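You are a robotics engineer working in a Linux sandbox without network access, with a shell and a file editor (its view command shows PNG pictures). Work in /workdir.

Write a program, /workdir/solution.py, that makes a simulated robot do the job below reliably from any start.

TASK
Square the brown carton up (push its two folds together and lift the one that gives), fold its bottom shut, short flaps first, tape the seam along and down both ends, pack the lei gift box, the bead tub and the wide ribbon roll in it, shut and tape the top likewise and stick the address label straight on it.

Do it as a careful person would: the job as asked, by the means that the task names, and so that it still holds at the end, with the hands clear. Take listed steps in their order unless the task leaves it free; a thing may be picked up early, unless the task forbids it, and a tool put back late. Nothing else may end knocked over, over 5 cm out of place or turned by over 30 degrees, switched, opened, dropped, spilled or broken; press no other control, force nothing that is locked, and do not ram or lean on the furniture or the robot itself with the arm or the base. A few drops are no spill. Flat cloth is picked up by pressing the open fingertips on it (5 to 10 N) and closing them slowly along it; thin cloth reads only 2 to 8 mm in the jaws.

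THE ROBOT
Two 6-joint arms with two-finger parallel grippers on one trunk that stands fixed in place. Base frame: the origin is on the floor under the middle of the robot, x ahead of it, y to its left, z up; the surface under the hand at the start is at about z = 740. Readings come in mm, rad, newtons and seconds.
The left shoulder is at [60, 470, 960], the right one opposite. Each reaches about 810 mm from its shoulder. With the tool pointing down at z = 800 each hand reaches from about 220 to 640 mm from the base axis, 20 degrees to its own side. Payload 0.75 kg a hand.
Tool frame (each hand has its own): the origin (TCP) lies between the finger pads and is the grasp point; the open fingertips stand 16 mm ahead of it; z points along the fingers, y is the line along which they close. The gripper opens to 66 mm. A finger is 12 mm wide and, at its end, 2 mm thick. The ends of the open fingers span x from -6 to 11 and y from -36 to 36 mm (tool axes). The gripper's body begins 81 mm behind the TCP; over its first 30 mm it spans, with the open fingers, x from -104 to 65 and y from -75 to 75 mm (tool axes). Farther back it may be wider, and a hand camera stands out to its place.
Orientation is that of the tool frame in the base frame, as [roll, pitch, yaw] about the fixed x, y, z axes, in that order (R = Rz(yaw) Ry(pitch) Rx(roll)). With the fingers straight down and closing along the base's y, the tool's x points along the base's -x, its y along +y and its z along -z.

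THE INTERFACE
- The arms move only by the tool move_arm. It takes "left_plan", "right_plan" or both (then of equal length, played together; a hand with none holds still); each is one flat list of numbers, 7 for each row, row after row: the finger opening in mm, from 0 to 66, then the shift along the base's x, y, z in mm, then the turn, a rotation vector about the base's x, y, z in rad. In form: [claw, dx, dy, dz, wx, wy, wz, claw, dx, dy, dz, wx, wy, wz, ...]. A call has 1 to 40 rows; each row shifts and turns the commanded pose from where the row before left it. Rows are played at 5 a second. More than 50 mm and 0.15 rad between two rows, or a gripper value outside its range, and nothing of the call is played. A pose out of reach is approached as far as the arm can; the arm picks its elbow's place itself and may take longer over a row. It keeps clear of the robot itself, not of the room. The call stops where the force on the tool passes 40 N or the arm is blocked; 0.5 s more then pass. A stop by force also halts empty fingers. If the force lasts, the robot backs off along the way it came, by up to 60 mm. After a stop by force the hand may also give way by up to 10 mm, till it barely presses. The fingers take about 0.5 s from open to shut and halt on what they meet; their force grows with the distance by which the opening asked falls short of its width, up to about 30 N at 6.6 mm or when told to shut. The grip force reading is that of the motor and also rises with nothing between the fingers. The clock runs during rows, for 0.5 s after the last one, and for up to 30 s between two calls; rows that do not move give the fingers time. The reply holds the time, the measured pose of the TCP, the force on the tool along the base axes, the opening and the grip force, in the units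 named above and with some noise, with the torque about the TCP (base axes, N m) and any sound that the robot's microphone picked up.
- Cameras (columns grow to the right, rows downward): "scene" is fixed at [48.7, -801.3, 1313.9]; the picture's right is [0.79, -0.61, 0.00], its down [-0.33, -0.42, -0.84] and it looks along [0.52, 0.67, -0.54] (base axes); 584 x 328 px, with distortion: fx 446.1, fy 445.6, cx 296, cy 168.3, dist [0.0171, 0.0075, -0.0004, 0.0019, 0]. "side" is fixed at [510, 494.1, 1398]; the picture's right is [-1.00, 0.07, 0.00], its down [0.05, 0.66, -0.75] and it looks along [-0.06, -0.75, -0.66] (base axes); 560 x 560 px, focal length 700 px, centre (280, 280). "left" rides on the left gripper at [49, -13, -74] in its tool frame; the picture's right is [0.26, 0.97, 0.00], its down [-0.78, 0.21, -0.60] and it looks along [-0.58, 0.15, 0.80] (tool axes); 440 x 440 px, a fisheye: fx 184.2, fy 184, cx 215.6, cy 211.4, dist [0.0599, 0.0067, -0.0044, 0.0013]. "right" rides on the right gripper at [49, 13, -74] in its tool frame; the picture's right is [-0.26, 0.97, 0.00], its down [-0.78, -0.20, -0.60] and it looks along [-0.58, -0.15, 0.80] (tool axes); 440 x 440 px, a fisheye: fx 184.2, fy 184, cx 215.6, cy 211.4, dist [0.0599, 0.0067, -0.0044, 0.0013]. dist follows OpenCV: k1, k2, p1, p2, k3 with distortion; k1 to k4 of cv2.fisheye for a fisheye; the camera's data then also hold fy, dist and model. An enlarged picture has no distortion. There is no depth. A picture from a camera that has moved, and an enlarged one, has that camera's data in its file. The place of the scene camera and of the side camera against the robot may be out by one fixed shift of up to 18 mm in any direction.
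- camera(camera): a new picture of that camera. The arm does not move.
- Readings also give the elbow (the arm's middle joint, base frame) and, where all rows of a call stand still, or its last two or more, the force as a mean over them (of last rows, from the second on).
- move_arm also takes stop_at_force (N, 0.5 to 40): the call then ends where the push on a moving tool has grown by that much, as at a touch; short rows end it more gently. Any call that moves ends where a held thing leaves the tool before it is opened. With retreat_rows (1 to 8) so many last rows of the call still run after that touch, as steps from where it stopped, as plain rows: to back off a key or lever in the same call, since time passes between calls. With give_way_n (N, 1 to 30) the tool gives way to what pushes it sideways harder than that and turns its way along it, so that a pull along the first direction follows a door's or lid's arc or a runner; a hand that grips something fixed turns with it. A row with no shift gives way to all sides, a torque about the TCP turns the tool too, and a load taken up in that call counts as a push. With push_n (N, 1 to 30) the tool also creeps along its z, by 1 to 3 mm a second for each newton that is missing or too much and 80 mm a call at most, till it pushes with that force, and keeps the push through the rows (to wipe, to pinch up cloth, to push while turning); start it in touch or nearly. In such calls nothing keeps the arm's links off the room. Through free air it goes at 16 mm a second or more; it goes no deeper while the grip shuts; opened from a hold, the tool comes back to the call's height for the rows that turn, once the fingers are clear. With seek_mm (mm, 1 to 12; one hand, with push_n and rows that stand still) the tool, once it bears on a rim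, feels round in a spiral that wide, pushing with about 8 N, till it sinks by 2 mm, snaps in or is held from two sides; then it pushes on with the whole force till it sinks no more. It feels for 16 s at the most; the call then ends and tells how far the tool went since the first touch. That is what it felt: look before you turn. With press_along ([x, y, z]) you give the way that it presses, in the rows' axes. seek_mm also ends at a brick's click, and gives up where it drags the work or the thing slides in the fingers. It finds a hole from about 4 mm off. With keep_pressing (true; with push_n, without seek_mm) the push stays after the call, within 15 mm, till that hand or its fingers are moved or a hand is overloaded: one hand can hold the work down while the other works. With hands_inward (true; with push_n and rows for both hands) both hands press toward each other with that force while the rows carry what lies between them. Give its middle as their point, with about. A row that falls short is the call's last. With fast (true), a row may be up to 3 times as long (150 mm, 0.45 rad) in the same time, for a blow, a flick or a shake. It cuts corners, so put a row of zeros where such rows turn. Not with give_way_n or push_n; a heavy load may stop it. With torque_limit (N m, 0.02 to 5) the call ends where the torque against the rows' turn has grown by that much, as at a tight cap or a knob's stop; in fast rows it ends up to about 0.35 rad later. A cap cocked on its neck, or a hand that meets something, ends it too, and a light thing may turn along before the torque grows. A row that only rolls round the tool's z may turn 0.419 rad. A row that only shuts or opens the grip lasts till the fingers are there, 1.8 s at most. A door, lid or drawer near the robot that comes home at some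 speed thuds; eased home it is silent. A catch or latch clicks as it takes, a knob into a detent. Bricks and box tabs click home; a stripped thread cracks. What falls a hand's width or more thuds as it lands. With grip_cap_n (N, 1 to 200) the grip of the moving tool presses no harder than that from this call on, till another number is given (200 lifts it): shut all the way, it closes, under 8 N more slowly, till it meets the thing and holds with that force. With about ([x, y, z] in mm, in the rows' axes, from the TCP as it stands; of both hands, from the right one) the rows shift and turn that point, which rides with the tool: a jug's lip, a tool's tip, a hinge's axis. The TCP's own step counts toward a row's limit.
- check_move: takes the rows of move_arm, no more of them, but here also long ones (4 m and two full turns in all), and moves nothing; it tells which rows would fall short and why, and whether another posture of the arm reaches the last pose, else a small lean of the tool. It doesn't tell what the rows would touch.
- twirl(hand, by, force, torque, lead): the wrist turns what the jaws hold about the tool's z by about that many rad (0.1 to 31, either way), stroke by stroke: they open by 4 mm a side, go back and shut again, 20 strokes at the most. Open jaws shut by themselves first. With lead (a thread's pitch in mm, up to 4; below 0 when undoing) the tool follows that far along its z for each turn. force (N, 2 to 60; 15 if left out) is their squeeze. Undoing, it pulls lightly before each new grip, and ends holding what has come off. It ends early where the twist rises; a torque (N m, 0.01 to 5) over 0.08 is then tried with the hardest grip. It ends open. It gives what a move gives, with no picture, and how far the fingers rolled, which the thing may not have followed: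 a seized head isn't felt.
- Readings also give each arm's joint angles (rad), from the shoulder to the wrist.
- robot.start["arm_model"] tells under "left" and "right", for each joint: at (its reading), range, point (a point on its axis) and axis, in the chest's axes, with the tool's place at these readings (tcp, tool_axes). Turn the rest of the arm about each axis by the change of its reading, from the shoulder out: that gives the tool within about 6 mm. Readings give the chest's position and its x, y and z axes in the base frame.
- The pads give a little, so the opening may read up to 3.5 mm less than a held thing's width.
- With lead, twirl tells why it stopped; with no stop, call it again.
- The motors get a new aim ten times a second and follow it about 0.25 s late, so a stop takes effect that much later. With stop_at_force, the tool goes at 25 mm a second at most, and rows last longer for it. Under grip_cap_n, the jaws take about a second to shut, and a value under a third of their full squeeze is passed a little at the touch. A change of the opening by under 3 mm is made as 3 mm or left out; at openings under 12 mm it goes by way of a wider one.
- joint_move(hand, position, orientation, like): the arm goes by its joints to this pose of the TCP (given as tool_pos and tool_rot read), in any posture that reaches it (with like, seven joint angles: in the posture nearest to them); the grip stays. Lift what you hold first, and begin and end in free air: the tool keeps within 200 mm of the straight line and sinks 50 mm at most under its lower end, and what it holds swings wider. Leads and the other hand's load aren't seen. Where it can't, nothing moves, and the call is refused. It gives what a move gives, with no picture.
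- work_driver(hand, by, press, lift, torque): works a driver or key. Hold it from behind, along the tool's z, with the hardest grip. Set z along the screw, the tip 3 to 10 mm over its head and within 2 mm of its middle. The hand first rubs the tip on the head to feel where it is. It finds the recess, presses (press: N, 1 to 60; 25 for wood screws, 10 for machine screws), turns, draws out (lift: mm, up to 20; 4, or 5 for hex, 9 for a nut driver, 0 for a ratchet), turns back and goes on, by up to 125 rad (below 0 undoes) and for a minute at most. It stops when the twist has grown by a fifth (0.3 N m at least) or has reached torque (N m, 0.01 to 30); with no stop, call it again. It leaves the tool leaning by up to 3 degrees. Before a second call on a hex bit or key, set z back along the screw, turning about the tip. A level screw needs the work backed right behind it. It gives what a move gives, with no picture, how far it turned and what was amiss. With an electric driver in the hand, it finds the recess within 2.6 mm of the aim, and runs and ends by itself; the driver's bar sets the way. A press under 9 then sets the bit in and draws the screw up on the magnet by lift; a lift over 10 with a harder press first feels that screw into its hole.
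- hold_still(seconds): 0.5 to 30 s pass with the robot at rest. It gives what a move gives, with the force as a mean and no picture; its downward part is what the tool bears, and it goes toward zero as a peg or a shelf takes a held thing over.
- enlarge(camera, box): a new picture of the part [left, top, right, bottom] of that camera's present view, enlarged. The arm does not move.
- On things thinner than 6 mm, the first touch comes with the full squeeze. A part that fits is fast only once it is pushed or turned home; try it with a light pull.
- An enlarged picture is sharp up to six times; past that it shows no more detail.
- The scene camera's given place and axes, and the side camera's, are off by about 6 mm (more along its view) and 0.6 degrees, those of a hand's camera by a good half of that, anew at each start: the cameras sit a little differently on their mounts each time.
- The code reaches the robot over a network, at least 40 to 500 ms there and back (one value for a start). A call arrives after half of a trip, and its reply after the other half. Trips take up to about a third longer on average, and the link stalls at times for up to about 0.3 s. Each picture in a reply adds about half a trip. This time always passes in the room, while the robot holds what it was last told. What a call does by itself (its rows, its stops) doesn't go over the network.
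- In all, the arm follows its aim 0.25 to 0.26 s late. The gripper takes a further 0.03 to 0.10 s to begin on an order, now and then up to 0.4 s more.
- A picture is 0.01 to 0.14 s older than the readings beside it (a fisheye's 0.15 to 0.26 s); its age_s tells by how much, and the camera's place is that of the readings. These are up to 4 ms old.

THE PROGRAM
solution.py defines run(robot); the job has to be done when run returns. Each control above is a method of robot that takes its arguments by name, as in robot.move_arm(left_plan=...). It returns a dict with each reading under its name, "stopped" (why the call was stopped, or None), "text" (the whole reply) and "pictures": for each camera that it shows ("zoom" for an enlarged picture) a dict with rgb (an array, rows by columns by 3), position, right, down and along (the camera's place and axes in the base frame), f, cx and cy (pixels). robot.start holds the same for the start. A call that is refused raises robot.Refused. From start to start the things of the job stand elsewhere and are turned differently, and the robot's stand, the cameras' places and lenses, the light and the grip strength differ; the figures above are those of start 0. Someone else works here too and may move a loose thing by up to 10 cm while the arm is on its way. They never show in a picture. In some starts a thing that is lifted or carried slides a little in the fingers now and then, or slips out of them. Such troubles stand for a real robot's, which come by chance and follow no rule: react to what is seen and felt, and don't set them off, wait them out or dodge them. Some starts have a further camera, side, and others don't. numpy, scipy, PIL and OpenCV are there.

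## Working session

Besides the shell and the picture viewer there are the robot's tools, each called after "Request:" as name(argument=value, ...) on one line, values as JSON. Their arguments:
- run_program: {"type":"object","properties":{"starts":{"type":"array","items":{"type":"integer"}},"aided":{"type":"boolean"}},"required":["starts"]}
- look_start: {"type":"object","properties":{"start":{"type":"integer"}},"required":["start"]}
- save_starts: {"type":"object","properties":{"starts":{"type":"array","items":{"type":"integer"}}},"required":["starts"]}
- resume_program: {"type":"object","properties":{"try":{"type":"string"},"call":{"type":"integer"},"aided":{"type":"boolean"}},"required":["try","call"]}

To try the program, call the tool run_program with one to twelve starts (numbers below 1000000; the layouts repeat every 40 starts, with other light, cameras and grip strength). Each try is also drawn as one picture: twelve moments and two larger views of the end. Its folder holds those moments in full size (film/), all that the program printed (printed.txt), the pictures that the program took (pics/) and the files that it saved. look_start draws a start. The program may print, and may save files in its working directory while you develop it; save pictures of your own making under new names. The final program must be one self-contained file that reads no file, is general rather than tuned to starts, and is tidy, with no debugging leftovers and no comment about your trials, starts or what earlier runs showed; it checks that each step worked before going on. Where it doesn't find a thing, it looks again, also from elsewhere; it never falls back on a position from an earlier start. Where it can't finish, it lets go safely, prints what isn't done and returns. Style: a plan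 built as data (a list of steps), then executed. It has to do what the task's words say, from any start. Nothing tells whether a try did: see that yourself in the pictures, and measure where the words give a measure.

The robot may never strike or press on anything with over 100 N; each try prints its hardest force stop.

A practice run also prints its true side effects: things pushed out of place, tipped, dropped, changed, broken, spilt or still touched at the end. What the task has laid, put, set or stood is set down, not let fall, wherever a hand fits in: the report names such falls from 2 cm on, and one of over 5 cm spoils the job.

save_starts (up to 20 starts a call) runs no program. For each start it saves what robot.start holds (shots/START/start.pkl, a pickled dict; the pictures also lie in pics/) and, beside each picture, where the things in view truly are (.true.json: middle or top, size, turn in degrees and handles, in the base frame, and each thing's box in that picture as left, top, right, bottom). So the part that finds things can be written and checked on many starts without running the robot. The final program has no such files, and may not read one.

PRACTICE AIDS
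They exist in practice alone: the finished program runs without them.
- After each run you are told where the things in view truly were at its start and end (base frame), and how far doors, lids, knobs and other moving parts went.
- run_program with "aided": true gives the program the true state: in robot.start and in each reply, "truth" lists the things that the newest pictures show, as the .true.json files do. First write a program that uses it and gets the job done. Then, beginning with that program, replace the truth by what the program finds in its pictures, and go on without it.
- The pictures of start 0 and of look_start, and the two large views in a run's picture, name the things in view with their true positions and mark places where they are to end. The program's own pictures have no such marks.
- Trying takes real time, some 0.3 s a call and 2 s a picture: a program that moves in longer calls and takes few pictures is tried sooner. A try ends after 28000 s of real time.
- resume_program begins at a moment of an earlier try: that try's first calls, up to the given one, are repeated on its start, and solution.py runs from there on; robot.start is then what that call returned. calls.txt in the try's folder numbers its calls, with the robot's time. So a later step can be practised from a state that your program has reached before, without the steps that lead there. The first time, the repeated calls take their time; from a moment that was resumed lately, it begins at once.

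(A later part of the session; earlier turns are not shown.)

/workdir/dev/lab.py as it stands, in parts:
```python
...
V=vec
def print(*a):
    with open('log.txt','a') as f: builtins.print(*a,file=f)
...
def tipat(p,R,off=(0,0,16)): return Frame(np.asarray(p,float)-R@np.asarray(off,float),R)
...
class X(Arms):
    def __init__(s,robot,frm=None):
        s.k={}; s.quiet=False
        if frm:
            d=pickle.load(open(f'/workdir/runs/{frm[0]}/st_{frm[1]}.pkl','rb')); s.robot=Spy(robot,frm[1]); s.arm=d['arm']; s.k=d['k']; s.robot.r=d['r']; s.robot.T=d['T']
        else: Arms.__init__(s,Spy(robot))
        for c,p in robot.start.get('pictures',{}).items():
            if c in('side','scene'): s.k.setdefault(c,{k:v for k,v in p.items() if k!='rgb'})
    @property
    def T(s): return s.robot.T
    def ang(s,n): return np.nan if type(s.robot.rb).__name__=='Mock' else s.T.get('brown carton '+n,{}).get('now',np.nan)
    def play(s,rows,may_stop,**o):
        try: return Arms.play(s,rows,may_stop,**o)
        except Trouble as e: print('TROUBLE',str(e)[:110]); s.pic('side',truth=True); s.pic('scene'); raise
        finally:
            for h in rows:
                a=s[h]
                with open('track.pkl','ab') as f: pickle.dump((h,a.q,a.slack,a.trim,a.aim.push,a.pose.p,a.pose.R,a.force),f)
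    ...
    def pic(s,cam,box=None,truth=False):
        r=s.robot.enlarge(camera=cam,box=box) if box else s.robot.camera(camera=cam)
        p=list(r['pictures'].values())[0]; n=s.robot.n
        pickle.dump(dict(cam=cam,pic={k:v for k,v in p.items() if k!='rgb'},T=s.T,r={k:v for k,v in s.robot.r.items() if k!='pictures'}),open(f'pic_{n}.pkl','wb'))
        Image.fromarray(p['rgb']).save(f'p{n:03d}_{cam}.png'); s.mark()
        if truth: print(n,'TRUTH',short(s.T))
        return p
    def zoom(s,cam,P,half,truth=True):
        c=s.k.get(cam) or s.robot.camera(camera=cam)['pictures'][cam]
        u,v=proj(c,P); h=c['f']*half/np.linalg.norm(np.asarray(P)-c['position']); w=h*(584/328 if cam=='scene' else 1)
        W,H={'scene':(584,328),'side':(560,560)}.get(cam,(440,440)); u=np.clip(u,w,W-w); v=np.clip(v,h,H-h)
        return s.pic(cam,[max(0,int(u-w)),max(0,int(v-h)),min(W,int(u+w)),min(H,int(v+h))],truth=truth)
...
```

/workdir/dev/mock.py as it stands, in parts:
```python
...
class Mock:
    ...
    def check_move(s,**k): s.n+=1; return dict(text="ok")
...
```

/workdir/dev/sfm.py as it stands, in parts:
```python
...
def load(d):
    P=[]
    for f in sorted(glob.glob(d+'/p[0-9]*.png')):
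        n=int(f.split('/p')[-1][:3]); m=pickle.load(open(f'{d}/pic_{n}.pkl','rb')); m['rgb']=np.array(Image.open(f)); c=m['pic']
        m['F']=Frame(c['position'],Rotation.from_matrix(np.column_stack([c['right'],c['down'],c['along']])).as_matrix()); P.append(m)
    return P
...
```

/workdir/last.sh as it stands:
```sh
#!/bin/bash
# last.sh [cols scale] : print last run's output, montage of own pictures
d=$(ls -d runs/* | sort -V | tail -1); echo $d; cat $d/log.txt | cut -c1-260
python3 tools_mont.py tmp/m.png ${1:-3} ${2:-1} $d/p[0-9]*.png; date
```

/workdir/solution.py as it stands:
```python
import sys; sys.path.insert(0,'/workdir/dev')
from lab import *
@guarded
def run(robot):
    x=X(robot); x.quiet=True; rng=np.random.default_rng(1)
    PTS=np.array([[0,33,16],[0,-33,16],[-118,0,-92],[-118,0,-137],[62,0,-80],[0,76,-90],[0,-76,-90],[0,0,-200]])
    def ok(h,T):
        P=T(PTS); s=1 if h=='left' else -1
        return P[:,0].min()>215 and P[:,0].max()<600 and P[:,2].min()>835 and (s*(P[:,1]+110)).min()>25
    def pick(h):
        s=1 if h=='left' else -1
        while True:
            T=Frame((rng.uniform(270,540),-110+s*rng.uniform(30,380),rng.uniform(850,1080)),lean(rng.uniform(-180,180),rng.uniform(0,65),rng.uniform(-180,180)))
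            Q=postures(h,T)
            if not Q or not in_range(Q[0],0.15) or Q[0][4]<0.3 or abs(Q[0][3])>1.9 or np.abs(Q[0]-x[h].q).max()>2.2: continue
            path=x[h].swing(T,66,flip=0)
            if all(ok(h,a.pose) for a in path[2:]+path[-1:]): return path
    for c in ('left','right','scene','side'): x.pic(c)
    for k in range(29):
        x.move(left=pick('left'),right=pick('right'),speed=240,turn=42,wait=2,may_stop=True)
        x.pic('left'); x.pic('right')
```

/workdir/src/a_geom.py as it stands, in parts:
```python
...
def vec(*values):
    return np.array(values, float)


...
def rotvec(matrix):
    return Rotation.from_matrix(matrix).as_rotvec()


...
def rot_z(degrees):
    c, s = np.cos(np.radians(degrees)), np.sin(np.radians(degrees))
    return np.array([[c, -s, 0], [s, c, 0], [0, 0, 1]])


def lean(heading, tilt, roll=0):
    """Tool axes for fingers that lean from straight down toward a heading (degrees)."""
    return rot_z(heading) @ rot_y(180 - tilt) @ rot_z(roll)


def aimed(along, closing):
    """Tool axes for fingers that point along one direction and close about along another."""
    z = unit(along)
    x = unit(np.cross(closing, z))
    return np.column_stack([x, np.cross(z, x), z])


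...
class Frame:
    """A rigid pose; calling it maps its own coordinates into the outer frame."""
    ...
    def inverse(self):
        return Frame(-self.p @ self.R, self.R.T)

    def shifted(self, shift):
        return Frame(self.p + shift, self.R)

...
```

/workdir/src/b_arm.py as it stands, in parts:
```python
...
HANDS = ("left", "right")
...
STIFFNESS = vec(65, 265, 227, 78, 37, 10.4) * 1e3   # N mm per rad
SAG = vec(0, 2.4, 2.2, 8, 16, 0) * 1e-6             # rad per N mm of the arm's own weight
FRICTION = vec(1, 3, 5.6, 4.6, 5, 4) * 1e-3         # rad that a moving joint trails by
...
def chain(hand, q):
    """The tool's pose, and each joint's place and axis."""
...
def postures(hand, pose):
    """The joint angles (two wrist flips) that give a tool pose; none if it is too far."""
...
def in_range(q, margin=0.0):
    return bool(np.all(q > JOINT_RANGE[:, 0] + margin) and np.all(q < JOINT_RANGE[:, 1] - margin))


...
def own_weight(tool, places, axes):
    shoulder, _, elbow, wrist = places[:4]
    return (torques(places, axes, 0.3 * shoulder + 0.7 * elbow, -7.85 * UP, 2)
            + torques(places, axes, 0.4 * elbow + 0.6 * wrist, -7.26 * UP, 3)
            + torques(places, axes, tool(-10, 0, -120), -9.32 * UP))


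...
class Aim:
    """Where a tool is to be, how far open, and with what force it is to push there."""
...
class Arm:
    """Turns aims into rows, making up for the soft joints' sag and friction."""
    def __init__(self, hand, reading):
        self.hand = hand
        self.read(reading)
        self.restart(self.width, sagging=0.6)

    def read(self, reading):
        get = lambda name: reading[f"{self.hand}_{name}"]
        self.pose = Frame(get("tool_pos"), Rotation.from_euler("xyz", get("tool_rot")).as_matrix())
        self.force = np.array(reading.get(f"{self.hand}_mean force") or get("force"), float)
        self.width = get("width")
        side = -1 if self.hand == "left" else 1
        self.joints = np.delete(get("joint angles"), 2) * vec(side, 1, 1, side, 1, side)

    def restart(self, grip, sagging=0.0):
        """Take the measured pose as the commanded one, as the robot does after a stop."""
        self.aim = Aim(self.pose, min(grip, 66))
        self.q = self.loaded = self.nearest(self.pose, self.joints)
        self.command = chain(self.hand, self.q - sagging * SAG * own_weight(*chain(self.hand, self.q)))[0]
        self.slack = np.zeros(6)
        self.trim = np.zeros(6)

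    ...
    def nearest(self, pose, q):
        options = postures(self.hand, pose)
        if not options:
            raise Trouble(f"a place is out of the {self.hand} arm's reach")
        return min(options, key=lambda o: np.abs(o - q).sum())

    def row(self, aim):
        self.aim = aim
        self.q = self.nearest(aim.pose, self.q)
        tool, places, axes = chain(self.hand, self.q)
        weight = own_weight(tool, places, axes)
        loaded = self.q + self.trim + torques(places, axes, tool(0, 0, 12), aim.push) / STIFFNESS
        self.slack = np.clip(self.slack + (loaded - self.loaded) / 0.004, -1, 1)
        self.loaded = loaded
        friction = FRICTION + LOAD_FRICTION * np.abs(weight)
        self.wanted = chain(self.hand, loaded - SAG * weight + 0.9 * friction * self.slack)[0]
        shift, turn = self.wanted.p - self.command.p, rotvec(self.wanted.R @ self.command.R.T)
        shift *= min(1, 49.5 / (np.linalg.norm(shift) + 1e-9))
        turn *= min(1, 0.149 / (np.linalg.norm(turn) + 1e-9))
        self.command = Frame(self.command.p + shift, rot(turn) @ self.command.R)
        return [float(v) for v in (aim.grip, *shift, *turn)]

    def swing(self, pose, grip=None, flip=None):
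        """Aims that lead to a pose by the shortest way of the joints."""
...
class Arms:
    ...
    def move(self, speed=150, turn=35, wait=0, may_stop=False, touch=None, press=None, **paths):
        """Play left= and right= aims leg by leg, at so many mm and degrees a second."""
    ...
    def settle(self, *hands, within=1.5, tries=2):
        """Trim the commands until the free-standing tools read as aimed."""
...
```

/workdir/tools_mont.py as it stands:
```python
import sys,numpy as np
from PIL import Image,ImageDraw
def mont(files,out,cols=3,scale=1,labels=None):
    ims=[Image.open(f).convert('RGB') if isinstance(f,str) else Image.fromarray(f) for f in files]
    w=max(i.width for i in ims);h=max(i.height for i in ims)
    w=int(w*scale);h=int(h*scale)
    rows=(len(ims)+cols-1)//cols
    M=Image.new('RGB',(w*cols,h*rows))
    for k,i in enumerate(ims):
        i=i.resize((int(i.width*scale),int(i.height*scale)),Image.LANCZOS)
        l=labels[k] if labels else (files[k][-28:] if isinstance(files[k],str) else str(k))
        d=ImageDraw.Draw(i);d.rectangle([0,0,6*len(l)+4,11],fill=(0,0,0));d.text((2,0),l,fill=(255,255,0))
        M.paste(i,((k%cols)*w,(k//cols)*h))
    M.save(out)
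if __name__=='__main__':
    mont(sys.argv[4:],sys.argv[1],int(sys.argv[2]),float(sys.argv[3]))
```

```bash
cd /workdir && python3 - <<'E'
import re
s=open('src/b_arm.py').read()
s=s.replace("SAG = vec(0, 2.4, 2.2, 8, 16, 0) * 1e-6 ","SAG = vec(0, 1.87, 2, 12, 10, 0) * 1e-6")
s=s.replace('''        self.hand = hand
        self.read(reading)''','''        self.hand = hand
        self.offset = np.zeros(6)   # true joint angles less their readings
        self.read(reading)''')
s=s.replace('''        self.pose = Frame(get("tool_pos"), Rotation.from_euler("xyz", get("tool_rot")).as_matrix())
''','''        self.reading = Frame(get("tool_pos"), Rotation.from_euler("xyz", get("tool_rot")).as_matrix())
''')
s=s.replace('''vec(side, 1, 1, side, 1, side)

''','''vec(side, 1, 1, side, 1, side)

    @property
    def pose(self):
        """Where the tool truly is."""
        true, read = (chain(self.hand, q)[0] for q in (self.joints + self.offset, self.joints))
        return true @ read.inverse() @ self.reading

''')
s=s.replace('''        self.q = self.loaded = self.nearest(self.pose, self.joints)
        self.command = chain(self.hand, self.q - sagging * SAG * own_weight(*chain(self.hand, self.q)))[0]
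''','''        self.q = self.loaded = self.joints + self.offset
        sag = sagging * SAG * own_weight(*chain(self.hand, self.q))
        self.command = chain(self.hand, self.joints - sag)[0] if sagging else self.reading
''')
s=s.replace("chain(self.hand, loaded - SAG * weight + 0.9 * friction * self.slack)[0]","chain(self.hand, loaded - self.offset - SAG * weight + 0.9 * friction * self.slack)[0]")
open('src/b_arm.py','w').write(s)
s=open('dev/lab.py').read()
s=s.replace("    @property\n    def T(s)","""    def cal(s,st):
        y=pickle.load(open(f'/workdir/tmp/cal{st}_off.pkl','rb'))
        for i,h in enumerate(HANDS):
            a=s[h]; a.offset=y[27*i:27*i+6]/1000; a.restart(a.width,0.6)
    @property
    def T(s)""")
open('dev/lab.py','w').write(s)
E
python3 - <<'E'
import sys,pickle,glob; sys.path.insert(0,'/workdir/src')
from b_arm import *
np.set_printoptions(precision=2,suppress=True,linewidth=200)
E=[]
for f in glob.glob('/workdir/runs/044_start16/pic_*.pkl'):
    r=pickle.load(open(f,'rb'))['r']
    for h in HANDS:
        a=Arm(h,r); T=chain(h,a.joints)[0]; E.append(np.r_[T.p-a.reading.p,1000*rotvec(T.R@a.reading.R.T)])
E=np.array(E); print(E.mean(0),E.std(0))
E
cat runs/043_start16/solution.py
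```

```text
[-0.08 -0.05 -0.04  0.27  0.32 -0.08] [0.24 0.23 0.29 1.14 1.27 1.18]
import sys; sys.path.insert(0,'/workdir/dev')
from lab import *
@guarded
def run(robot):
    x=X(robot,('042_start16',27)); L=x['left']; R=x['right']
    C=Frame((479,-87,0),rot_z(-92))@Frame((-110,-127,0)); u,v=C.R[:,0],C.R[:,1]
    RR=lean(90,48,90); N=(0,25*np.sign(-RR[2,1]),16); z0=x.k['z0']; RL=lean(-90,22,-90)
    def look(): x.zoom('side',C(150,100,800),260)
    def arc(a,F=(0,0,0),t=127,r=140):
        c,s=np.cos(np.radians(a)),np.sin(np.radians(a))
        return Aim(tipat(C(215+r*c+3*s,t,z0+3+r*s-3*c),RR,N),push=F)
    x.move(right=[arc(a,t=22) for a in range(45,9,-5)],speed=60); look()
    x.move(left=[L.aim.pose.shifted(V(-12,0,10)),L.aim.pose.shifted(V(-12,0,120))],right=[arc(10,t=22,r=165),arc(10,r=165),arc(10)])
    x.move(left=L.swing(tipat(C(-15,127,860),RL))); x.move(left=tipat(C(-15,127,750),RL),speed=80); x.move(left=Aim(tipat(C(-8,127,738),RL),push=(0,0,-8)),speed=20)
    x.move(right=[arc(a,(0,2,-a/45),r=140-a/10) for a in range(15,91,5)],speed=50); look()
    x.move(right=[arc(a) for a in range(90,39,-5)],speed=50); look()
    x.robot.hold_still(seconds=20); look()
    x.move(right=[arc(a,(0,2,-a/45),r=140-a/10) for a in range(40,91,5)],speed=50)
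    x.move(right=arc(90,(0,2,-10),r=115),speed=30); x.move(left=tipat(C(-120,127,860),RL)); look()
    x.move(right=[arc(a,(0,2,-8),r=115-(a-90)/5) for a in range(90,121,5)],speed=40); look()
    x.move(right=[arc(a,r=125) for a in range(115,64,-5)],speed=40); look()
```

```bash
cd /workdir && cat > solution.py <<'E'
import sys; sys.path.insert(0,'/workdir/dev')
from lab import *
@guarded
def run(robot):
    x=X(robot); x.cal(16); L=x['left']; R=x['right']; x.quiet=True
    x.move(right=Frame((440,-450,930),lean(0,0))); x.pic('right')
    g=x.T['red tape gun']; G=Frame(g['centre'],rot_z(g['yaw'])); D=lean(g['yaw'],0); p=G(-43,-17,-4); x.k['gun']=G.shifted(V(0,-170,0))
    x.move(right=Aim(Frame(p+V(0,0,50),D),50)); x.move(right=Frame(p,D),speed=70); x.move(right=Aim(grip=0),wait=2)
    x.move(right=[Frame(p+V(0,0,80),D),Frame(p+V(0,-170,80),D),Frame(p+V(0,-170,1),D)],speed=80); x.move(right=[Aim(grip=50),Aim(),Aim(),Frame(p+V(0,-170,130),D)])
    C=Frame((479,-87,0),rot_z(-92))@Frame((-110,-127,0)); A=rot_z(-2); u,v=C.R[:,0],C.R[:,1]; x.quiet=False
    RL=A@aimed((0.5,-0.3,-1),(0,-1,0)); K=(6,0,16); RH=lean(0,0,90); S=70
    x.move(left=L.swing(tipat(C(S,-18,830),RL,K),0),right=R.swing(tipat(C(200,160,850),RH),60))
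    x.move(left=tipat(C(S,-18,752),RL,K),right=tipat(C(200,160,760),RH),speed=80)
    x.move(left=Aim(tipat(C(S,-18,741),RL,K),push=(0,0,-3)),right=Aim(tipat(C(200,160,751),RH),push=(0,0,-10)),speed=20); z0=L.pose(K)[2]; zr=R.pose(0,0,16)[2]-12; print('z0',z0,zr)
    h=3
    for k in range(4):
        x.move(left=tipat(C(S,-18,z0+h),RL,K),speed=20); x.settle('left',within=1,tries=2)
        x.move(left=Aim(tipat(C(S,5,z0+h),RL,K),push=1.5*v),speed=15)
        p=L.pose(K)
        x.move(left=Aim(tipat((p[0],p[1],z0),RL,K),push=(1.5,0,-4)),speed=15)
        d=L.pose(K)[2]-z0; print('h',h,'d',d,C.inverse()(L.pose(K)))
        x.pic('left',[180,140,260,220])
        if 0.6<d<4: break
        h+=2 if d<=0.6 else -2
        x.move(left=tipat((p[0]-5,p[1],z0+d+4),RL,K),speed=20)
    RR=lean(90,48,90); N=(0,25*np.sign(-RR[2,1]),16); z0=zr; x.k.update(z0=z0)
    def look(): x.zoom('side',C(185,100,800),260)
    def arc(a,F=(0,2,0),t=22,r=140):
        c,s=np.cos(np.radians(a)),np.sin(np.radians(a))
        return Aim(tipat(C(215+r*c+3*s,t,z0+3+r*s-3*c),RR,N),push=F)
    x.move(left=Aim(push=(1,0,-12)),right=R.aim.pose.shifted(80*UP)); x.quiet=True
    x.move(right=R.swing(tipat(C(382,22,800),RR,N),50)); x.move(right=tipat(C(382,22,z0+9),RR,N),speed=60); x.quiet=False
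    x.move(right=[Aim(tipat(C(s,22,z0),RR,N),push=(0,1.5,-2)) for s in(382,356)],speed=15); x.pic('right')
    x.move(right=[arc(a) for a in (5,10,15,20)],speed=25); look()
    if x.ang("left wall")<8: return
    x.move(right=[arc(a) for a in range(25,51,5)],speed=40); look()
E
python3 dev/mock.py 16
```

```text
mock ok
```

Request:
run_program(starts=[16], aided=true)

```text
start 16: the program ran to its end; ended at 29 s after 12 calls; force stops 0; side effects: none; picture: runs/045_start16/film.png
truly, at the start (base frame, mm): brown carton middle [479.0, -87.0, 742.0], turned -92.0 degrees; lei gift box middle [495.0, 193.0, 763.0], turned -97.0 degrees; brown carton inside top [434.0, -86.0, 818.0], turned -92.0 degrees; bead tub middle [427.0, 246.0, 767.0], turned -99.0 degrees; wide ribbon roll middle [414.0, 165.0, 764.0], turned -109.0 degrees; address label middle [626.0, 151.0, 815.0], turned -99.0 degrees; order tray middle [455.0, 199.0, 746.0], turned -99.0 degrees; brown carton front bottom flap middle [390.0, -84.0, 742.0], turned to 0.0 degrees (shut 90.0, open 0.0); brown carton back bottom flap middle [386.0, -234.0, 751.0], turned to 0.0 degrees (shut 90.0, open 0.0); brown carton left bottom flap middle [395.0, -49.0, 748.0], turned to 0.0 degrees (shut 90.0, open 0.0); brown carton right bottom flap middle [388.0, -269.0, 744.0], turned to -0.0 degrees (shut 90.0, open 0.0); brown carton back wall middle [474.0, -237.0, 751.0], turned to 178.0 degrees (shut 90.0, open 0.0); brown carton left wall middle [480.0, -52.0, 748.0], turned to 2.0 degrees (shut 90.0, open 0.0); brown carton right wall middle [473.0, -272.0, 744.0], turned to 2.0 degrees (shut 90.0, open 0.0); label feeder middle [651.0, 146.0, 777.0], turned -99.0 degrees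; brown carton left top flap middle [565.0, -54.0, 748.0], turned to 0.0 degrees (shut 90.0, open 0.0)
truly, at the end (base frame, mm): brown carton middle [479.0, -87.0, 742.0], turned -92.0 degrees; lei gift box middle [495.0, 193.0, 763.0], turned -97.0 degrees; brown carton inside top [434.0, -86.0, 818.0], turned -92.0 degrees; bead tub middle [427.0, 246.0, 767.0], turned -99.0 degrees; wide ribbon roll middle [414.0, 165.0, 764.0], turned -109.0 degrees; address label middle [626.0, 151.0, 815.0], turned -99.0 degrees; brown carton back wall middle [474.0, -237.0, 751.0], turned to 178.0 degrees (shut 90.0, open 0.0); brown carton left bottom flap middle [395.0, -49.0, 748.0], turned to 0.0 degrees (shut 90.0, open 0.0); brown carton front bottom flap middle [390.0, -84.0, 742.0], turned to 0.0 degrees (shut 90.0, open 0.0); brown carton back top flap middle [563.0, -240.0, 751.0], turned to 0.0 degrees (shut 90.0, open 0.0); brown carton right wall middle [473.0, -272.0, 744.0], turned to 2.0 degrees (shut 90.0, open 0.0); brown carton front top flap middle [568.0, -90.0, 742.0], turned to 0.0 degrees (shut 90.0, open 0.0); brown carton right top flap middle [558.0, -275.0, 744.0], turned to -0.0 degrees (shut 90.0, open 0.0); brown carton left wall middle [480.0, -52.0, 748.0], turned to 2.0 degrees (shut 90.0, open 0.0); brown carton back bottom flap middle [386.0, -234.0, 751.0], turned to 0.0 degrees (shut 90.0, open 0.0); brown carton left top flap middle [565.0, -54.0, 748.0], turned to 0.0 degrees (shut 90.0, open 0.0)
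truly, parts that move: brown carton front bottom flap turns from 90 (shut) to 0 (open) degrees: 0 at the start, 0 to 0 on the way, 0 at the end; brown carton back bottom flap turns from 90 (shut) to 0 (open) degrees: 0 at the start, 0 to 0 on the way, 0 at the end; brown carton left bottom flap turns from 90 (shut) to 0 (open) degrees: 0 at the start, 0 to 0 on the way, 0 at the end; brown carton right bottom flap turns from 90 (shut) to 0 (open) degrees: -0 at the start, -0 to -0 on the way, -0 at the end; brown carton back wall turns from 90 (shut) to 0 (open) degrees: 178 at the start, 178 to 178 on the way, 178 at the end; brown carton left wall turns from 90 (shut) to 0 (open) degrees: 2 at the start, 2 to 2 on the way, 2 at the end; brown carton right wall turns from 90 (shut) to 0 (open) degrees: 2 at the start, 2 to 2 on the way, 2 at the end; brown carton left top flap turns from 90 (shut) to 0 (open) degrees: 0 at the start, 0 to 0 on the way, 0 at the end
```

```bash
cd /workdir && ./last.sh 2 1; tail -5 runs/045_start16/calls.txt | cut -c1-400
```

```text
runs/045_start16
9 t26 l tip[330.8 -40.8 827.3] e[0.7 0.7 0. ] F[-1.7  3.7  0.7] w0.0
9 t26 r tip[ 506.8 -178.4  849.8] e[-2.  -0.2 -0.2] F[-2.2 -0.7  0.3] w59.6
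TROUBLE a move ended early: left hand out of reach, approached as far as the arm can: row 6 (row 6: the arm would meet
11 TRUTH wl=2 wr=2 carton[479, -87, 742] y-92 t0
12 t28 l tip[334.2 -41.6 766.8] e[0. 0. 0.] F[ 1.2 -0.7  4.2] w0.0
12 t28 r tip[ 508.6 -176.7  761.6] e[0. 0. 0.] F[-0.2  0.1  1.3] w59.6
ENDED a move ended early: left hand out of reach, approached as far as the arm can: row 6 (row 6: the arm 
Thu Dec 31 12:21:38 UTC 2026
8 24.4 s move_arm
9 26.4 s move_arm
10 28.3 s move_arm
11 28.5 s camera
12 28.9 s camera
```

```bash
cd /workdir && cat > solution.py <<'E'
import sys; sys.path.insert(0,'/workdir/dev')
from lab import *
@guarded
def run(robot):
    x=X(robot); L=x['left']; R=x['right']; x.quiet=True; rng=np.random.default_rng(2); out=[]
    def probe(h,T,step):
        a=x[h]; c=a.command; rows=[]; 
        path=a.swing(T,flip=0); path=[path[int(len(path)*k/4)-1].pose for k in (1,2,3,4)] if len(path)>4 else [T]*4
        for P in path: rows+=[0,*(P.p-c.p),*rotvec(P.R@c.R.T)]; c=P
        rows+=[0,*step,0,0,0]*36
        try: t=x.robot.check_move(**{h+'_plan':[float(v) for v in rows]})['text']
        except robot.Refused as e: t='REF '+str(e)
        out.append((h,T,step,t,{k:x[k].joints for k in HANDS})); pickle.dump(out,open('guard.pkl','wb'))
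    def good(h,T,step):
        for k in (0,12,24,36):
            Q=postures(h,T.shifted(k*step))
            if not Q or not in_range(Q[0],0.1) or Q[0][4]<0.3 or abs(Q[0][3])>2.4: return False
        return True
    x.move(left=Aim(Frame((400,400,1000),lean(0,0)),0),right=Aim(Frame((400,-400,1000),lean(0,0)),0))
    while len(out)<260:
        h=HANDS[len(out)%2]; s=1 if h=='left' else -1
        Rr=lean(rng.uniform(-180,180),rng.uniform(0,85),rng.uniform(-180,180)); W=V(340,s*rng.uniform(-150,560),rng.uniform(830,1130)); T=Frame(W+200*Rr[:,2],Rr); step=V(-7,0,0)
        if T.p[2]>745 and good(h,T,step): probe(h,T,step)
    for Tl in (Frame((400,-60,900),lean(-50,15,30)),Frame((420,-100,920),lean(-80,70,20))):
        x.move(left=L.swing(Tl,flip=0)); n=len(out)
        while len(out)<n+50:
            Rr=lean(rng.uniform(-180,180),rng.uniform(0,85),rng.uniform(-180,180)); T=Frame(V(400,-290,950)+rng.normal(size=3)*(50,0,60),Rr); step=V(0,7,0)
            if good('right',T,step): probe('right',T,step)
E
python3 dev/mock.py 16
```

```text
mock ok
```

Request:
run_program(starts=[16], aided=true)

```text
start 16: the program ran to its end; ended at 78 s after 363 calls; force stops 0; side effects: none; picture: runs/046_start16/film.png
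truly, at the start (base frame, mm): brown carton middle [479.0, -87.0, 742.0], turned -92.0 degrees; lei gift box middle [495.0, 193.0, 763.0], turned -97.0 degrees; brown carton inside top [434.0, -86.0, 818.0], turned -92.0 degrees; bead tub middle [427.0, 246.0, 767.0], turned -99.0 degrees; wide ribbon roll middle [414.0, 165.0, 764.0], turned -109.0 degrees; address label middle [626.0, 151.0, 815.0], turned -99.0 degrees; order tray middle [455.0, 199.0, 746.0], turned -99.0 degrees; brown carton front bottom flap middle [390.0, -84.0, 742.0], turned to 0.0 degrees (shut 90.0, open 0.0); brown carton back bottom flap middle [386.0, -234.0, 751.0], turned to 0.0 degrees (shut 90.0, open 0.0); brown carton left bottom flap middle [395.0, -49.0, 748.0], turned to 0.0 degrees (shut 90.0, open 0.0); brown carton right bottom flap middle [388.0, -269.0, 744.0], turned to -0.0 degrees (shut 90.0, open 0.0); brown carton back wall middle [474.0, -237.0, 751.0], turned to 178.0 degrees (shut 90.0, open 0.0); brown carton left wall middle [480.0, -52.0, 748.0], turned to 2.0 degrees (shut 90.0, open 0.0); brown carton right wall middle [473.0, -272.0, 744.0], turned to 2.0 degrees (shut 90.0, open 0.0); label feeder middle [651.0, 146.0, 777.0], turned -99.0 degrees; brown carton left top flap middle [565.0, -54.0, 748.0], turned to 0.0 degrees (shut 90.0, open 0.0)
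truly, at the end (base frame, mm): brown carton middle [479.0, -87.0, 742.0], turned -92.0 degrees; lei gift box middle [495.0, 193.0, 763.0], turned -97.0 degrees; brown carton inside top [434.0, -86.0, 818.0], turned -92.0 degrees; bead tub middle [427.0, 246.0, 767.0], turned -99.0 degrees; wide ribbon roll middle [414.0, 165.0, 764.0], turned -109.0 degrees; address label middle [626.0, 151.0, 815.0], turned -99.0 degrees; brown carton front bottom flap middle [390.0, -84.0, 742.0], turned to 0.0 degrees (shut 90.0, open 0.0); brown carton left bottom flap middle [395.0, -49.0, 748.0], turned to 0.0 degrees (shut 90.0, open 0.0); brown carton left wall middle [480.0, -52.0, 748.0], turned to 2.0 degrees (shut 90.0, open 0.0); brown carton back bottom flap middle [386.0, -234.0, 751.0], turned to 0.0 degrees (shut 90.0, open 0.0); brown carton back wall middle [474.0, -237.0, 751.0], turned to 178.0 degrees (shut 90.0, open 0.0); brown carton right bottom flap middle [388.0, -269.0, 744.0], turned to -0.0 degrees (shut 90.0, open 0.0); brown carton left top flap middle [565.0, -54.0, 748.0], turned to 0.0 degrees (shut 90.0, open 0.0); brown carton front top flap middle [568.0, -90.0, 742.0], turned to 0.0 degrees (shut 90.0, open 0.0); brown carton right wall middle [473.0, -272.0, 744.0], turned to 2.0 degrees (shut 90.0, open 0.0); brown carton back top flap middle [563.0, -240.0, 751.0], turned to 0.0 degrees (shut 90.0, open 0.0)
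truly, parts that move: brown carton front bottom flap turns from 90 (shut) to 0 (open) degrees: 0 at the start, 0 to 0 on the way, 0 at the end; brown carton back bottom flap turns from 90 (shut) to 0 (open) degrees: 0 at the start, 0 to 0 on the way, 0 at the end; brown carton left bottom flap turns from 90 (shut) to 0 (open) degrees: 0 at the start, 0 to 0 on the way, 0 at the end; brown carton right bottom flap turns from 90 (shut) to 0 (open) degrees: -0 at the start, -0 to -0 on the way, -0 at the end; brown carton back wall turns from 90 (shut) to 0 (open) degrees: 178 at the start, 178 to 178 on the way, 178 at the end; brown carton left wall turns from 90 (shut) to 0 (open) degrees: 2 at the start, 2 to 2 on the way, 2 at the end; brown carton right wall turns from 90 (shut) to 0 (open) degrees: 2 at the start, 2 to 2 on the way, 2 at the end; brown carton left top flap turns from 90 (shut) to 0 (open) degrees: 0 at the start, 0 to 0 on the way, 0 at the end
```

```bash
cd /workdir && cat > src/c_room.py <<'E'
from b_arm import *

# ---------------------------------------------------------------- keeping clear

# The hand as balls (x, y, z, radius) in the tool frame; a finger's y counts from its tip's inner face.
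FINGER_BALLS = np.array([(x, y, z, r) for xs, y, z, r in [
    ((-1.5, 5.5), 1.2, 14.5, 1.5), ((-3, 6), 2.7, 8, 2.3), ((-5, 6), 4.5, 0, 3), ((-7, 6), 7.3, -10, 5),
    ((-8, 6), 10, -20, 7), ((-12, 12), 13, -35, 8.5), ((-17, 17), 16, -50, 10), ((-17, 17), 17, -68, 10)]
    for x in xs])
BODY_BALLS = np.array(
    [(x, y, -90, 12) for x in (-9, 9) for y in (-66, -46, 46, 66)]
    + [(x, y, -90, 12) for x in (-17, 17) for y in (-24, 0, 24)]
    + [(x, y, -117, 18) for x in (-28, -6) for y in (-12, 12)]
    + [(x, y, z, 13) for x in (-107, -76) for y in (-13, 13) for z in (-103, -126)]
    + [(50, 0, -85, 22), (-52, 0, -135, 15), (0, 0, -150, 30), (0, 0, -175, 30), (0, 0, -200, 32)], float)


def hand_balls(pose, width):
    fingers = FINGER_BALLS + (0, width / 2, 0, 0)
    balls = np.vstack([fingers, fingers * (1, -1, 1, 1), BODY_BALLS])
    return np.column_stack([pose(balls[:, :3]), balls[:, 3]])


def arm_balls(hand, q, width):
    tool, (shoulder, _, elbow, wrist, _, _), _ = chain(hand, q)
    links = np.vstack([np.linspace(wrist, elbow, 9)[1:], np.linspace(elbow, shoulder, 8)[1:5]])
    return np.vstack([hand_balls(tool, width), np.column_stack([links, np.full(len(links), 36)])])


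@dataclass
class Block:
    """A box: the pose of its middle, and its size."""
    pose: Frame
    size: tuple

    def distance(self, balls):
        beyond = np.abs((balls[:, :3] - self.pose.p) @ self.pose.R) - np.divide(self.size, 2)
        return np.linalg.norm(np.maximum(beyond, 0), axis=1) + np.minimum(beyond.max(1), 0) - balls[:, 3]


def gap(balls, others):
    return (cdist(balls[:, :3], others[:, :3]) - balls[:, 3:] - others[:, 3]).min()
E
sed -i '1a from scipy.spatial.distance import cdist' src/c_room.py
cat > tmp/t1.py <<'E'
import sys,pickle,glob,re,collections; sys.path.insert(0,'/workdir/src')
from c_room import *
np.set_printoptions(precision=0,suppress=True,linewidth=200)
O=pickle.load(open('/workdir/runs/046_start16/guard.pkl','rb'))
print(collections.Counter(re.sub(r'[-\d.]+','#',o[3])[:150] for o in O).most_common(6))
print([o[3] for o in O if 'meet' in o[3]][0])
E
python3 tmp/t1.py
```

```text
[('every row is in reach', 181), ("right hand would fall short: row #, #, #, #, #, #, #, #, #, #, #, #, #, #, #, #, #, # (row #: the arm would meet the robot's body; short by # mm and #", 6), ("left hand would fall short: row #, #, #, #, #, #, #, #, #, #, #, #, # (row #: the arm would meet the robot's body; short by # mm and # rad; no clear p", 5), ('right hand would fall short: row #, #, #, #, #, #, #, #, #, #, # (row #: the arm would meet the other arm; short by # mm and # rad; no clear posture r', 5), ("right hand would fall short: row #, #, #, #, #, #, #, #, #, #, #, # (row #: the arm would meet the robot's body; short by # mm and # rad; no clear pos", 4), ("right hand would fall short: row #, #, #, #, #, #, #, #, #, #, #, #, # (row #: the arm would meet the robot's body; short by # mm and # rad; no clear ", 4)]
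left hand would fall short: row 28, 29, 30, 31, 32, 33, 34, 35, 36, 37, 38, 39, 40 (row 28: the arm would meet the robot's body; short by 7.0 mm and 0.0 rad; no clear posture reaches the last pose from here)
```

```bash
cd /workdir && cat > tmp/t1.py <<'E'
import sys,pickle,glob,re,collections; sys.path.insert(0,'/workdir/src')
from c_room import *
from scipy.optimize import least_squares
np.set_printoptions(precision=0,suppress=True,linewidth=200)
O=pickle.load(open('/workdir/runs/046_start16/guard.pkl','rb'))
B=[];free=[];A=[]
for h,T,step,t,J in O:
    m=re.search(r'\(row (\d+): ([^;]*);',t)
    if not m:
        if 'every' in t: free.append(arm_balls(h,postures(h,T.shifted(36*step))[0],0))
        continue
    k=int(m[1])-4
    if k<2: continue
    P=T.shifted((k-.5)*step); b=arm_balls(h,postures(h,P)[0],0)
    if 'body' in m[2]: B.append((h,b,P))
    elif 'other' in m[2]:
        o=arm_balls('left',J['left'],0); D=cdist(b[:,:3],o[:,:3])-b[:,3:]-o[:,3]; A.append((int(D.min()),*map(int,np.unravel_index(D.argmin(),D.shape))))
    else: print(m[2])
print(sorted(A))
def blk(x): return Block(Frame((0,0,(x[1]+x[2])/2)),(2*x[0],2*x[3],x[1]-x[2]))
r=least_squares(lambda x:[blk(x).distance(b).min()-x[4] for h,b,P in B]+[min(0,blk(x).distance(b).min()-x[4]) for b in free],[150,950,850,600,10],loss='soft_l1',f_scale=4); print(r.x)
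for h,b,P in B:
    d=blk(r.x).distance(b)-r.x[4]; i=d.argmin()
    print(f"{d[i]:.0f}:{i}",b[i,:3] if abs(d[i])>8 else '',end='; ')
print(); print(np.sort([blk(r.x).distance(b).min()-r.x[4] for b in free])[:12])
E
python3 tmp/t1.py
```

```text
joint 6 at its end (1 is at the shoulder)
[(-26, 58, 59), (-24, 58, 46), (-23, 48, 51), (-22, 55, 46), (-21, 52, 47), (-21, 53, 59), (-21, 55, 30), (-20, 46, 55), (-19, 44, 51), (-19, 58, 59), (-18, 42, 55), (-18, 47, 52), (-18, 49, 51), (-18, 54, 38), (-18, 58, 50), (-17, 9, 46), (-17, 33, 50), (-17, 55, 52), (-17, 58, 53), (-16, 25, 59), (-16, 40, 55), (-15, 6, 57), (-15, 31, 26), (-15, 35, 59), (-15, 39, 54), (-15, 45, 50), (-15, 52, 35), (-14, 35, 41), (-14, 47, 50), (-14, 58, 15), (-13, 14, 53), (-13, 55, 54), (-12, 7, 59), (-12, 11, 32), (-12, 39, 57), (-12, 47, 52), (-12, 59, 50), (-12, 60, 54), (-11, 6, 55), (-11, 58, 62), (-9, 58, 50), (-7, 12, 51), (-7, 58, 53), (-7, 58, 62), (-5, 23, 51), (-5, 27, 55), (-5, 36, 57), (-5, 62, 51), (-3, 39, 40), (-3, 60, 50), (2, 63, 53), (5, 61, 32), (6, 60, 53)]
[ 454. 1106.  728.  752. -205.]
4:41 ; 17:64 [302. 173. 950.]; 10:32 [ 233. -128.  911.]; -14:60 [ 237. -133.  918.]; -15:62 [168. 240. 917.]; -1:49 ; -5:60 ; 8:64 [293. -81. 927.]; -8:60 [215. -30. 912.]; -3:63 ; 1:61 ; -4:60 ; 7:30 ; -4:58 ; -18:63 [ 173. -226.  915.]; -1:62 ; 42:35 [ 164. -495.  955.]; -8:63 ; 7:15 ; 4:33 ; 3:55 ; -8:62 ; 4:52 ; -6:62 ; -3:63 ; -1:48 ; 4:59 ; 2:48 ; -1:58 ; -1:60 ; 10:9 [ 154. -456.  918.]; -8:60 ; -2:49 ; -11:61 [267. 340. 914.]; -12:60 [215.  51. 919.]; 1:60 ; -4:63 ; -0:49 ; -1:48 ; 6:30 ; 13:64 [ 298. -374.  948.]; 14:5 [ 166. -393.  916.]; -2:60 ; 15:4 [148. 428. 919.]; -11:60 [ 226. -340.  914.]; 7:58 ; 9:27 [185. 549. 918.]; 10:8 [ 70. 374. 918.]; 8:50 [247. 404. 922.]; -12:60 [213. -46.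 919.]; 12:22 [ 172. -461.  916.]; 7:13 ; 0:60 ; 2:58 ; -1:46 ; -6:61 ; 4:58 ; 7:28 ; 4:38 ; 6:47 ; -13:62 [ 133. -338.  920.]; 5:41 ; -2:58 ; -1:47 ; 0:47 ; 3:54 ; -8:63 ; 6:33 ; -5:58 ; -4:60 ; 11:25 [ 254. -482.  919.]; -1:58 ; -7:63 ; 23:16 [   6. -357.  925.]; -5:61 ; 2:61 ; -10:62 [ 259. -358.  923.]; 0:60 ; 12:6 [ 153. -454.  918.]; -16:62 [134. -19. 917.]; -8:63 ; 6:54 ; 0:60 ; -4:63 ; 30:64 [ 315. -397.  950.]; 12:10 [ 102. -567.  922.]; 57:17 [  88. -460.  959.]; 0:61 ; -2:58 ; -14:61 [258.  -0. 917.]; -9:61 [198.   5. 922.]; -5:60 ; -9:63 [150.  85. 929.]; 5:58 ; -3:60 ; -1:46 ; -2:58 ; 6:29 ; 5:40 ; -3:58 ; 5:40 ; 9:13 [ 213. -451.  914.]; -15:63 [ 218. -169.  913.]; -10:60 [177. -36. 921.]; 14:2 [ 141. -520.  917.]; 48:50 [108. 461. 962.]; 0:49 ; -11:62 [154.  93. 922.]; -1:58 ; 13:10 [177. 404. 923.]; 11:58 [ 219. -369.  900.]; -12:60 [199. 316. 919.]; -5:58 ; -5:60 ; 4:52 ; -13:61 [ 266. -113.  918.]; -4:60 ; -8:63 ; 6:54 ; 3:58 ; 
[-3. -2. -1.  1.  1.  1.  2.  3.  3.  5.  5.  5.]
```

```bash
cd /workdir && python3 - <<'E'
s=open('tmp/t1.py').read()
s=s[:s.index('print(sorted(A))')]+'''
def blk(x): return Block(Frame((0,0,(x[1]+x[2])/2)),(2*x[0],2*700,x[1]-x[2]))
r=least_squares(lambda x:[blk(x).distance(b).min() for h,b,P in B]+[min(0,blk(x).distance(b).min()) for b in free],[165,950,850],loss='cauchy',f_scale=5); print(r.x)
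d=np.array([blk(r.x).distance(b).min() for h,b,P in B]); print(np.percentile(d,[0,2,10,50,90,98,100]))
for (h,b,P),e in zip(B,d):
    i=blk(r.x).distance(b).argmin()
    if abs(e)>11: print(f"{e:.0f}:{i}",b[i,:3],end='; ')
print(); print(np.sort([blk(r.x).distance(b).min() for b in free])[:12])
'''
open('tmp/t1.py','w').write(s)
E
python3 tmp/t1.py
```

```text
joint 6 at its end (1 is at the shoulder)
[220. 863. 881.]
[-21. -20.  -6.   1.  23.  73.  95.]
-20:61 [ 192. -237.  870.]; 81:35 [ 164. -495.  955.]; 14:58 [246. 107. 856.]; -21:60 [ 200. -101.  872.]; 20:1 [ 166. -455.  885.]; -19:60 [191. -85. 870.]; 11:32 [ 190. -417.  857.]; 39:17 [ 176. -392.  904.]; 42:0 [142. 422. 906.]; 24:0 [ 53. 363. 888.]; 49:16 [142. 522. 913.]; 31:16 [ 157. -467.  896.]; 46:22 [ 246. -490.  907.]; -20:62 [ 211. -427.  869.]; 61:16 [   6. -357.  925.]; 29:0 [ 159. -461.  894.]; -20:62 [162.  45. 875.]; 23:50 [ 154. -423.  899.]; 95:17 [  88. -460.  959.]; -18:60 [195.  63. 868.]; -16:62 [ 224. -156.  878.]; 42:17 [ 144. -524.  906.]; 86:50 [108. 461. 962.]; 
[-4. -3. -2. -2. -2. -1. -1. -1. -0.  1.  2.  2.]
```

```bash
cd /workdir && python3 - <<'E'
s=open('tmp/t1.py').read()
s=s[:s.index('def blk')]+'''
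def dist(x,b):
    b=b.copy(); b[59:,3]=x[6]; b[58,3]=x[7]
    return np.min([Block(Frame((0,0,x[1]-abs(x[2])/2)),(2*x[0],2*700,abs(x[2]))).distance(b)]+[Block(Frame((60,s*470,880)),(2*x[3],2*x[4],2*(x[5]-880))).distance(b) for s in(1,-1)],0)
r=least_squares(lambda x:[dist(x,b).min() for h,b,P in B]+[min(0,dist(x,b).min()) for b in free],[215,875,20,100,90,930,25,32],loss='cauchy',f_scale=5); print(r.x)
d=np.array([dist(r.x,b).min() for h,b,P in B]); print(np.percentile(d,[0,2,10,50,90,98,100]))
for (h,b,P),e in zip(B,d):
    i=dist(r.x,b).argmin()
    if abs(e)>9: print(f"{e:.0f}:{i}",b[i,:3],end='; ')
print(); print(np.sort([dist(r.x,b).min() for b in free])[:12])
'''
open('tmp/t1.py','w').write(s)
E
python3 tmp/t1.py
```

```text
joint 6 at its end (1 is at the shoulder)
[177. 830. -53.  83.  73. 923.  41.  17.]
[-31. -16.  -6.  -0.   6.  26.  34.]
27:35 [ 164. -495.  955.]; 10:16 [ 174. -438.  841.]; -18:58 [ 136. -538.  922.]; 9:9 [ 155. -395.  933.]; 12:10 [ 79. 378. 931.]; -11:32 [135. 400. 925.]; 26:25 [  29. -375.  948.]; -9:53 [ 181. -402.  827.]; -18:53 [172.  19. 799.]; -14:59 [205.  10. 813.]; -14:51 [ 142. -410.  914.]; 34:17 [  88. -460.  959.]; 13:32 [ 131. -483.  948.]; 25:50 [108. 461. 962.]; -31:59 [186. -93. 833.]; 
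[-5.  1.  1.  5.  6.  6.  7.  7.  7. 10. 11. 11.]
```

```bash
cd /workdir && cat > tmp/t2.py <<'E'
import sys,pickle,re,cv2; sys.path.insert(0,'/workdir/src')
from c_room import *
O=pickle.load(open('/workdir/runs/046_start16/guard.pkl','rb'))[:260]
I=[np.full((400,400,3),255,np.uint8) for _ in range(3)]
for h,T,step,t,J in O:
    m=re.search(r'\(row (\d+): ([^;]*);',t); k=int(m[1])-4 if m else 37
    for j in range(k):
        for x,y,z,r in arm_balls(h,postures(h,T.shifted(j*step))[0],0):
            i=0 if abs(y)<130 else 1 if abs(y)<350 else 2 if 420<abs(y)<520 else None
            if i is not None: cv2.circle(I[i],(int(x+50),int(1130-z)),int(max(1,min(r,22)-4)),(150,150,150),-1)
for im in I:
    for v in range(0,400,50): cv2.line(im,(v,0),(v,399),(0,0,255)); cv2.line(im,(0,v+30),(399,v+30),(0,0,255)); cv2.putText(im,str(v-50),(v+2,395),0,.4,(0,0,0)); cv2.putText(im,str(1100-v),(2,v+28),0,.4,(0,0,0))
cv2.imwrite('/workdir/tmp/m.png',np.hstack(I))
E
python3 tmp/t2.py
```

```text
(no output)
```

View /workdir/tmp/m.png

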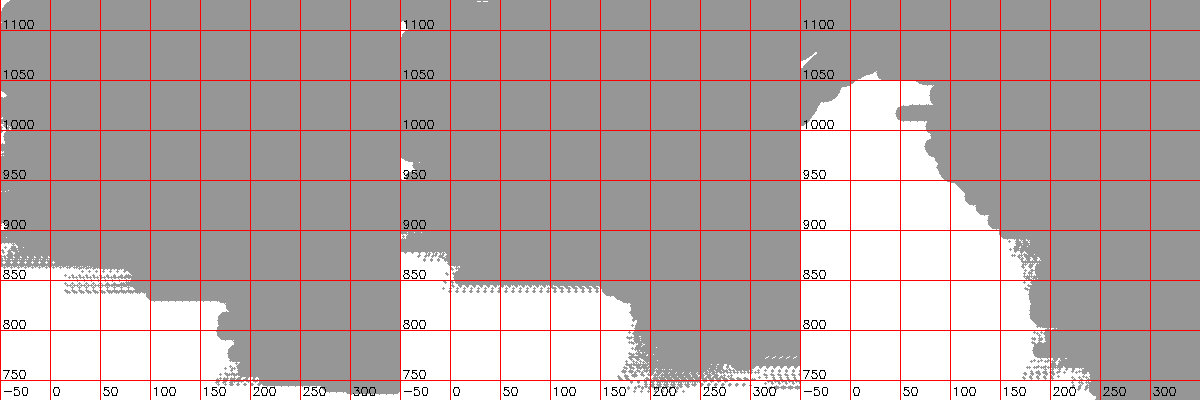

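```bash
cd /workdir
cp runs/045_start16/solution.py solution.py && python3 - <<'E'
s=open('solution.py').read()
s=s.replace("aimed((0.5,-0.3,-1),(0,-1,0)); K=(6,0,16)","aimed((0.5,-0.25,-1),(1,0,0)); K=(7,0,16)").replace("h=3\n","h=5\n").replace("0.6<d<4","1.2<d<5").replace("d<=0.6","d<=1.2")
open('solution.py','w').write(s)
E
python3 dev/mock.py 16
```

```text
mock ok
```

Request:
run_program(starts=[16], aided=true)

```text
start 16: the program ran to its end; ended at 52 s after 25 calls; force stops 0; side effects: order carton right bottom is still touched; order carton front bottom is still touched; picture: runs/047_start16/film.png
truly, at the start (base frame, mm): brown carton middle [479.0, -87.0, 742.0], turned -92.0 degrees; lei gift box middle [495.0, 193.0, 763.0], turned -97.0 degrees; brown carton inside top [434.0, -86.0, 818.0], turned -92.0 degrees; bead tub middle [427.0, 246.0, 767.0], turned -99.0 degrees; wide ribbon roll middle [414.0, 165.0, 764.0], turned -109.0 degrees; address label middle [626.0, 151.0, 815.0], turned -99.0 degrees; order tray middle [455.0, 199.0, 746.0], turned -99.0 degrees; brown carton front bottom flap middle [390.0, -84.0, 742.0], turned to 0.0 degrees (shut 90.0, open 0.0); brown carton back bottom flap middle [386.0, -234.0, 751.0], turned to 0.0 degrees (shut 90.0, open 0.0); brown carton left bottom flap middle [395.0, -49.0, 748.0], turned to 0.0 degrees (shut 90.0, open 0.0); brown carton right bottom flap middle [388.0, -269.0, 744.0], turned to -0.0 degrees (shut 90.0, open 0.0); brown carton back wall middle [474.0, -237.0, 751.0], turned to 178.0 degrees (shut 90.0, open 0.0); brown carton left wall middle [480.0, -52.0, 748.0], turned to 2.0 degrees (shut 90.0, open 0.0); brown carton right wall middle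 [473.0, -272.0, 744.0], turned to 2.0 degrees (shut 90.0, open 0.0); label feeder middle [651.0, 146.0, 777.0], turned -99.0 degrees; brown carton left top flap middle [565.0, -54.0, 748.0], turned to 0.0 degrees (shut 90.0, open 0.0)
truly, at the end (base frame, mm): brown carton middle [479.0, -87.0, 744.0], turned -92.0 degrees; lei gift box middle [495.0, 193.0, 763.0], turned -97.0 degrees; brown carton inside top [435.0, -86.0, 821.0], turned -92.0 degrees; bead tub middle [427.0, 246.0, 767.0], turned -99.0 degrees; wide ribbon roll middle [414.0, 165.0, 764.0], turned -109.0 degrees; address label middle [626.0, 151.0, 815.0], turned -99.0 degrees; brown carton front bottom flap middle [390.0, -84.0, 743.0], turned to -2.8 degrees (shut 90.0, open 0.0); brown carton left bottom flap middle [397.0, -22.0, 805.0], turned to 0.5 degrees (shut 90.0, open 0.0); brown carton right bottom flap middle [390.0, -242.0, 804.0], turned to 4.6 degrees (shut 90.0, open 0.0); brown carton back bottom flap middle [389.0, -182.0, 863.0], turned to -1.0 degrees (shut 90.0, open 0.0); brown carton left wall middle [482.0, -25.0, 804.0], turned to 49.3 degrees (shut 90.0, open 0.0); brown carton right wall middle [474.0, -248.0, 801.0], turned to 49.3 degrees (shut 90.0, open 0.0); brown carton back wall middle [477.0, -185.0, 861.0], turned to 130.7 degrees (shut 90.0, open 0.0); brown carton right top flap middle [559.0, -250.0, 800.0], turned to -0.1 degrees (shut 90.0, open 0.0); brown carton left top flap middle [567.0, -28.0, 802.0], turned to 0.0 degrees (shut 90.0, open 0.0); brown carton front top flap middle [568.0, -90.0, 742.0], turned to 0.0 degrees (shut 90.0, open 0.0)
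truly, parts that move: brown carton front bottom flap turns from 90 (shut) to 0 (open) degrees: 0 at the start, -2.8 to 0 on the way, -2.8 at the end; brown carton back bottom flap turns from 90 (shut) to 0 (open) degrees: 0 at the start, -1 to 0 on the way, -1 at the end; brown carton left bottom flap turns from 90 (shut) to 0 (open) degrees: 0 at the start, 0 to 0.5 on the way, 0.5 at the end; brown carton right bottom flap turns from 90 (shut) to 0 (open) degrees: -0 at the start, -0 to 4.6 on the way, 4.6 at the end; brown carton back wall turns from 90 (shut) to 0 (open) degrees: 178 at the start, 130.7 to 178 on the way, 130.7 at the end; brown carton left wall turns from 90 (shut) to 0 (open) degrees: 2 at the start, 2 to 49.3 on the way, 49.3 at the end; brown carton right wall turns from 90 (shut) to 0 (open) degrees: 2 at the start, 2 to 49.3 on the way, 49.3 at the end; brown carton left top flap turns from 90 (shut) to 0 (open) degrees: 0 at the start, 0 to 0 on the way, 0 at the end
```

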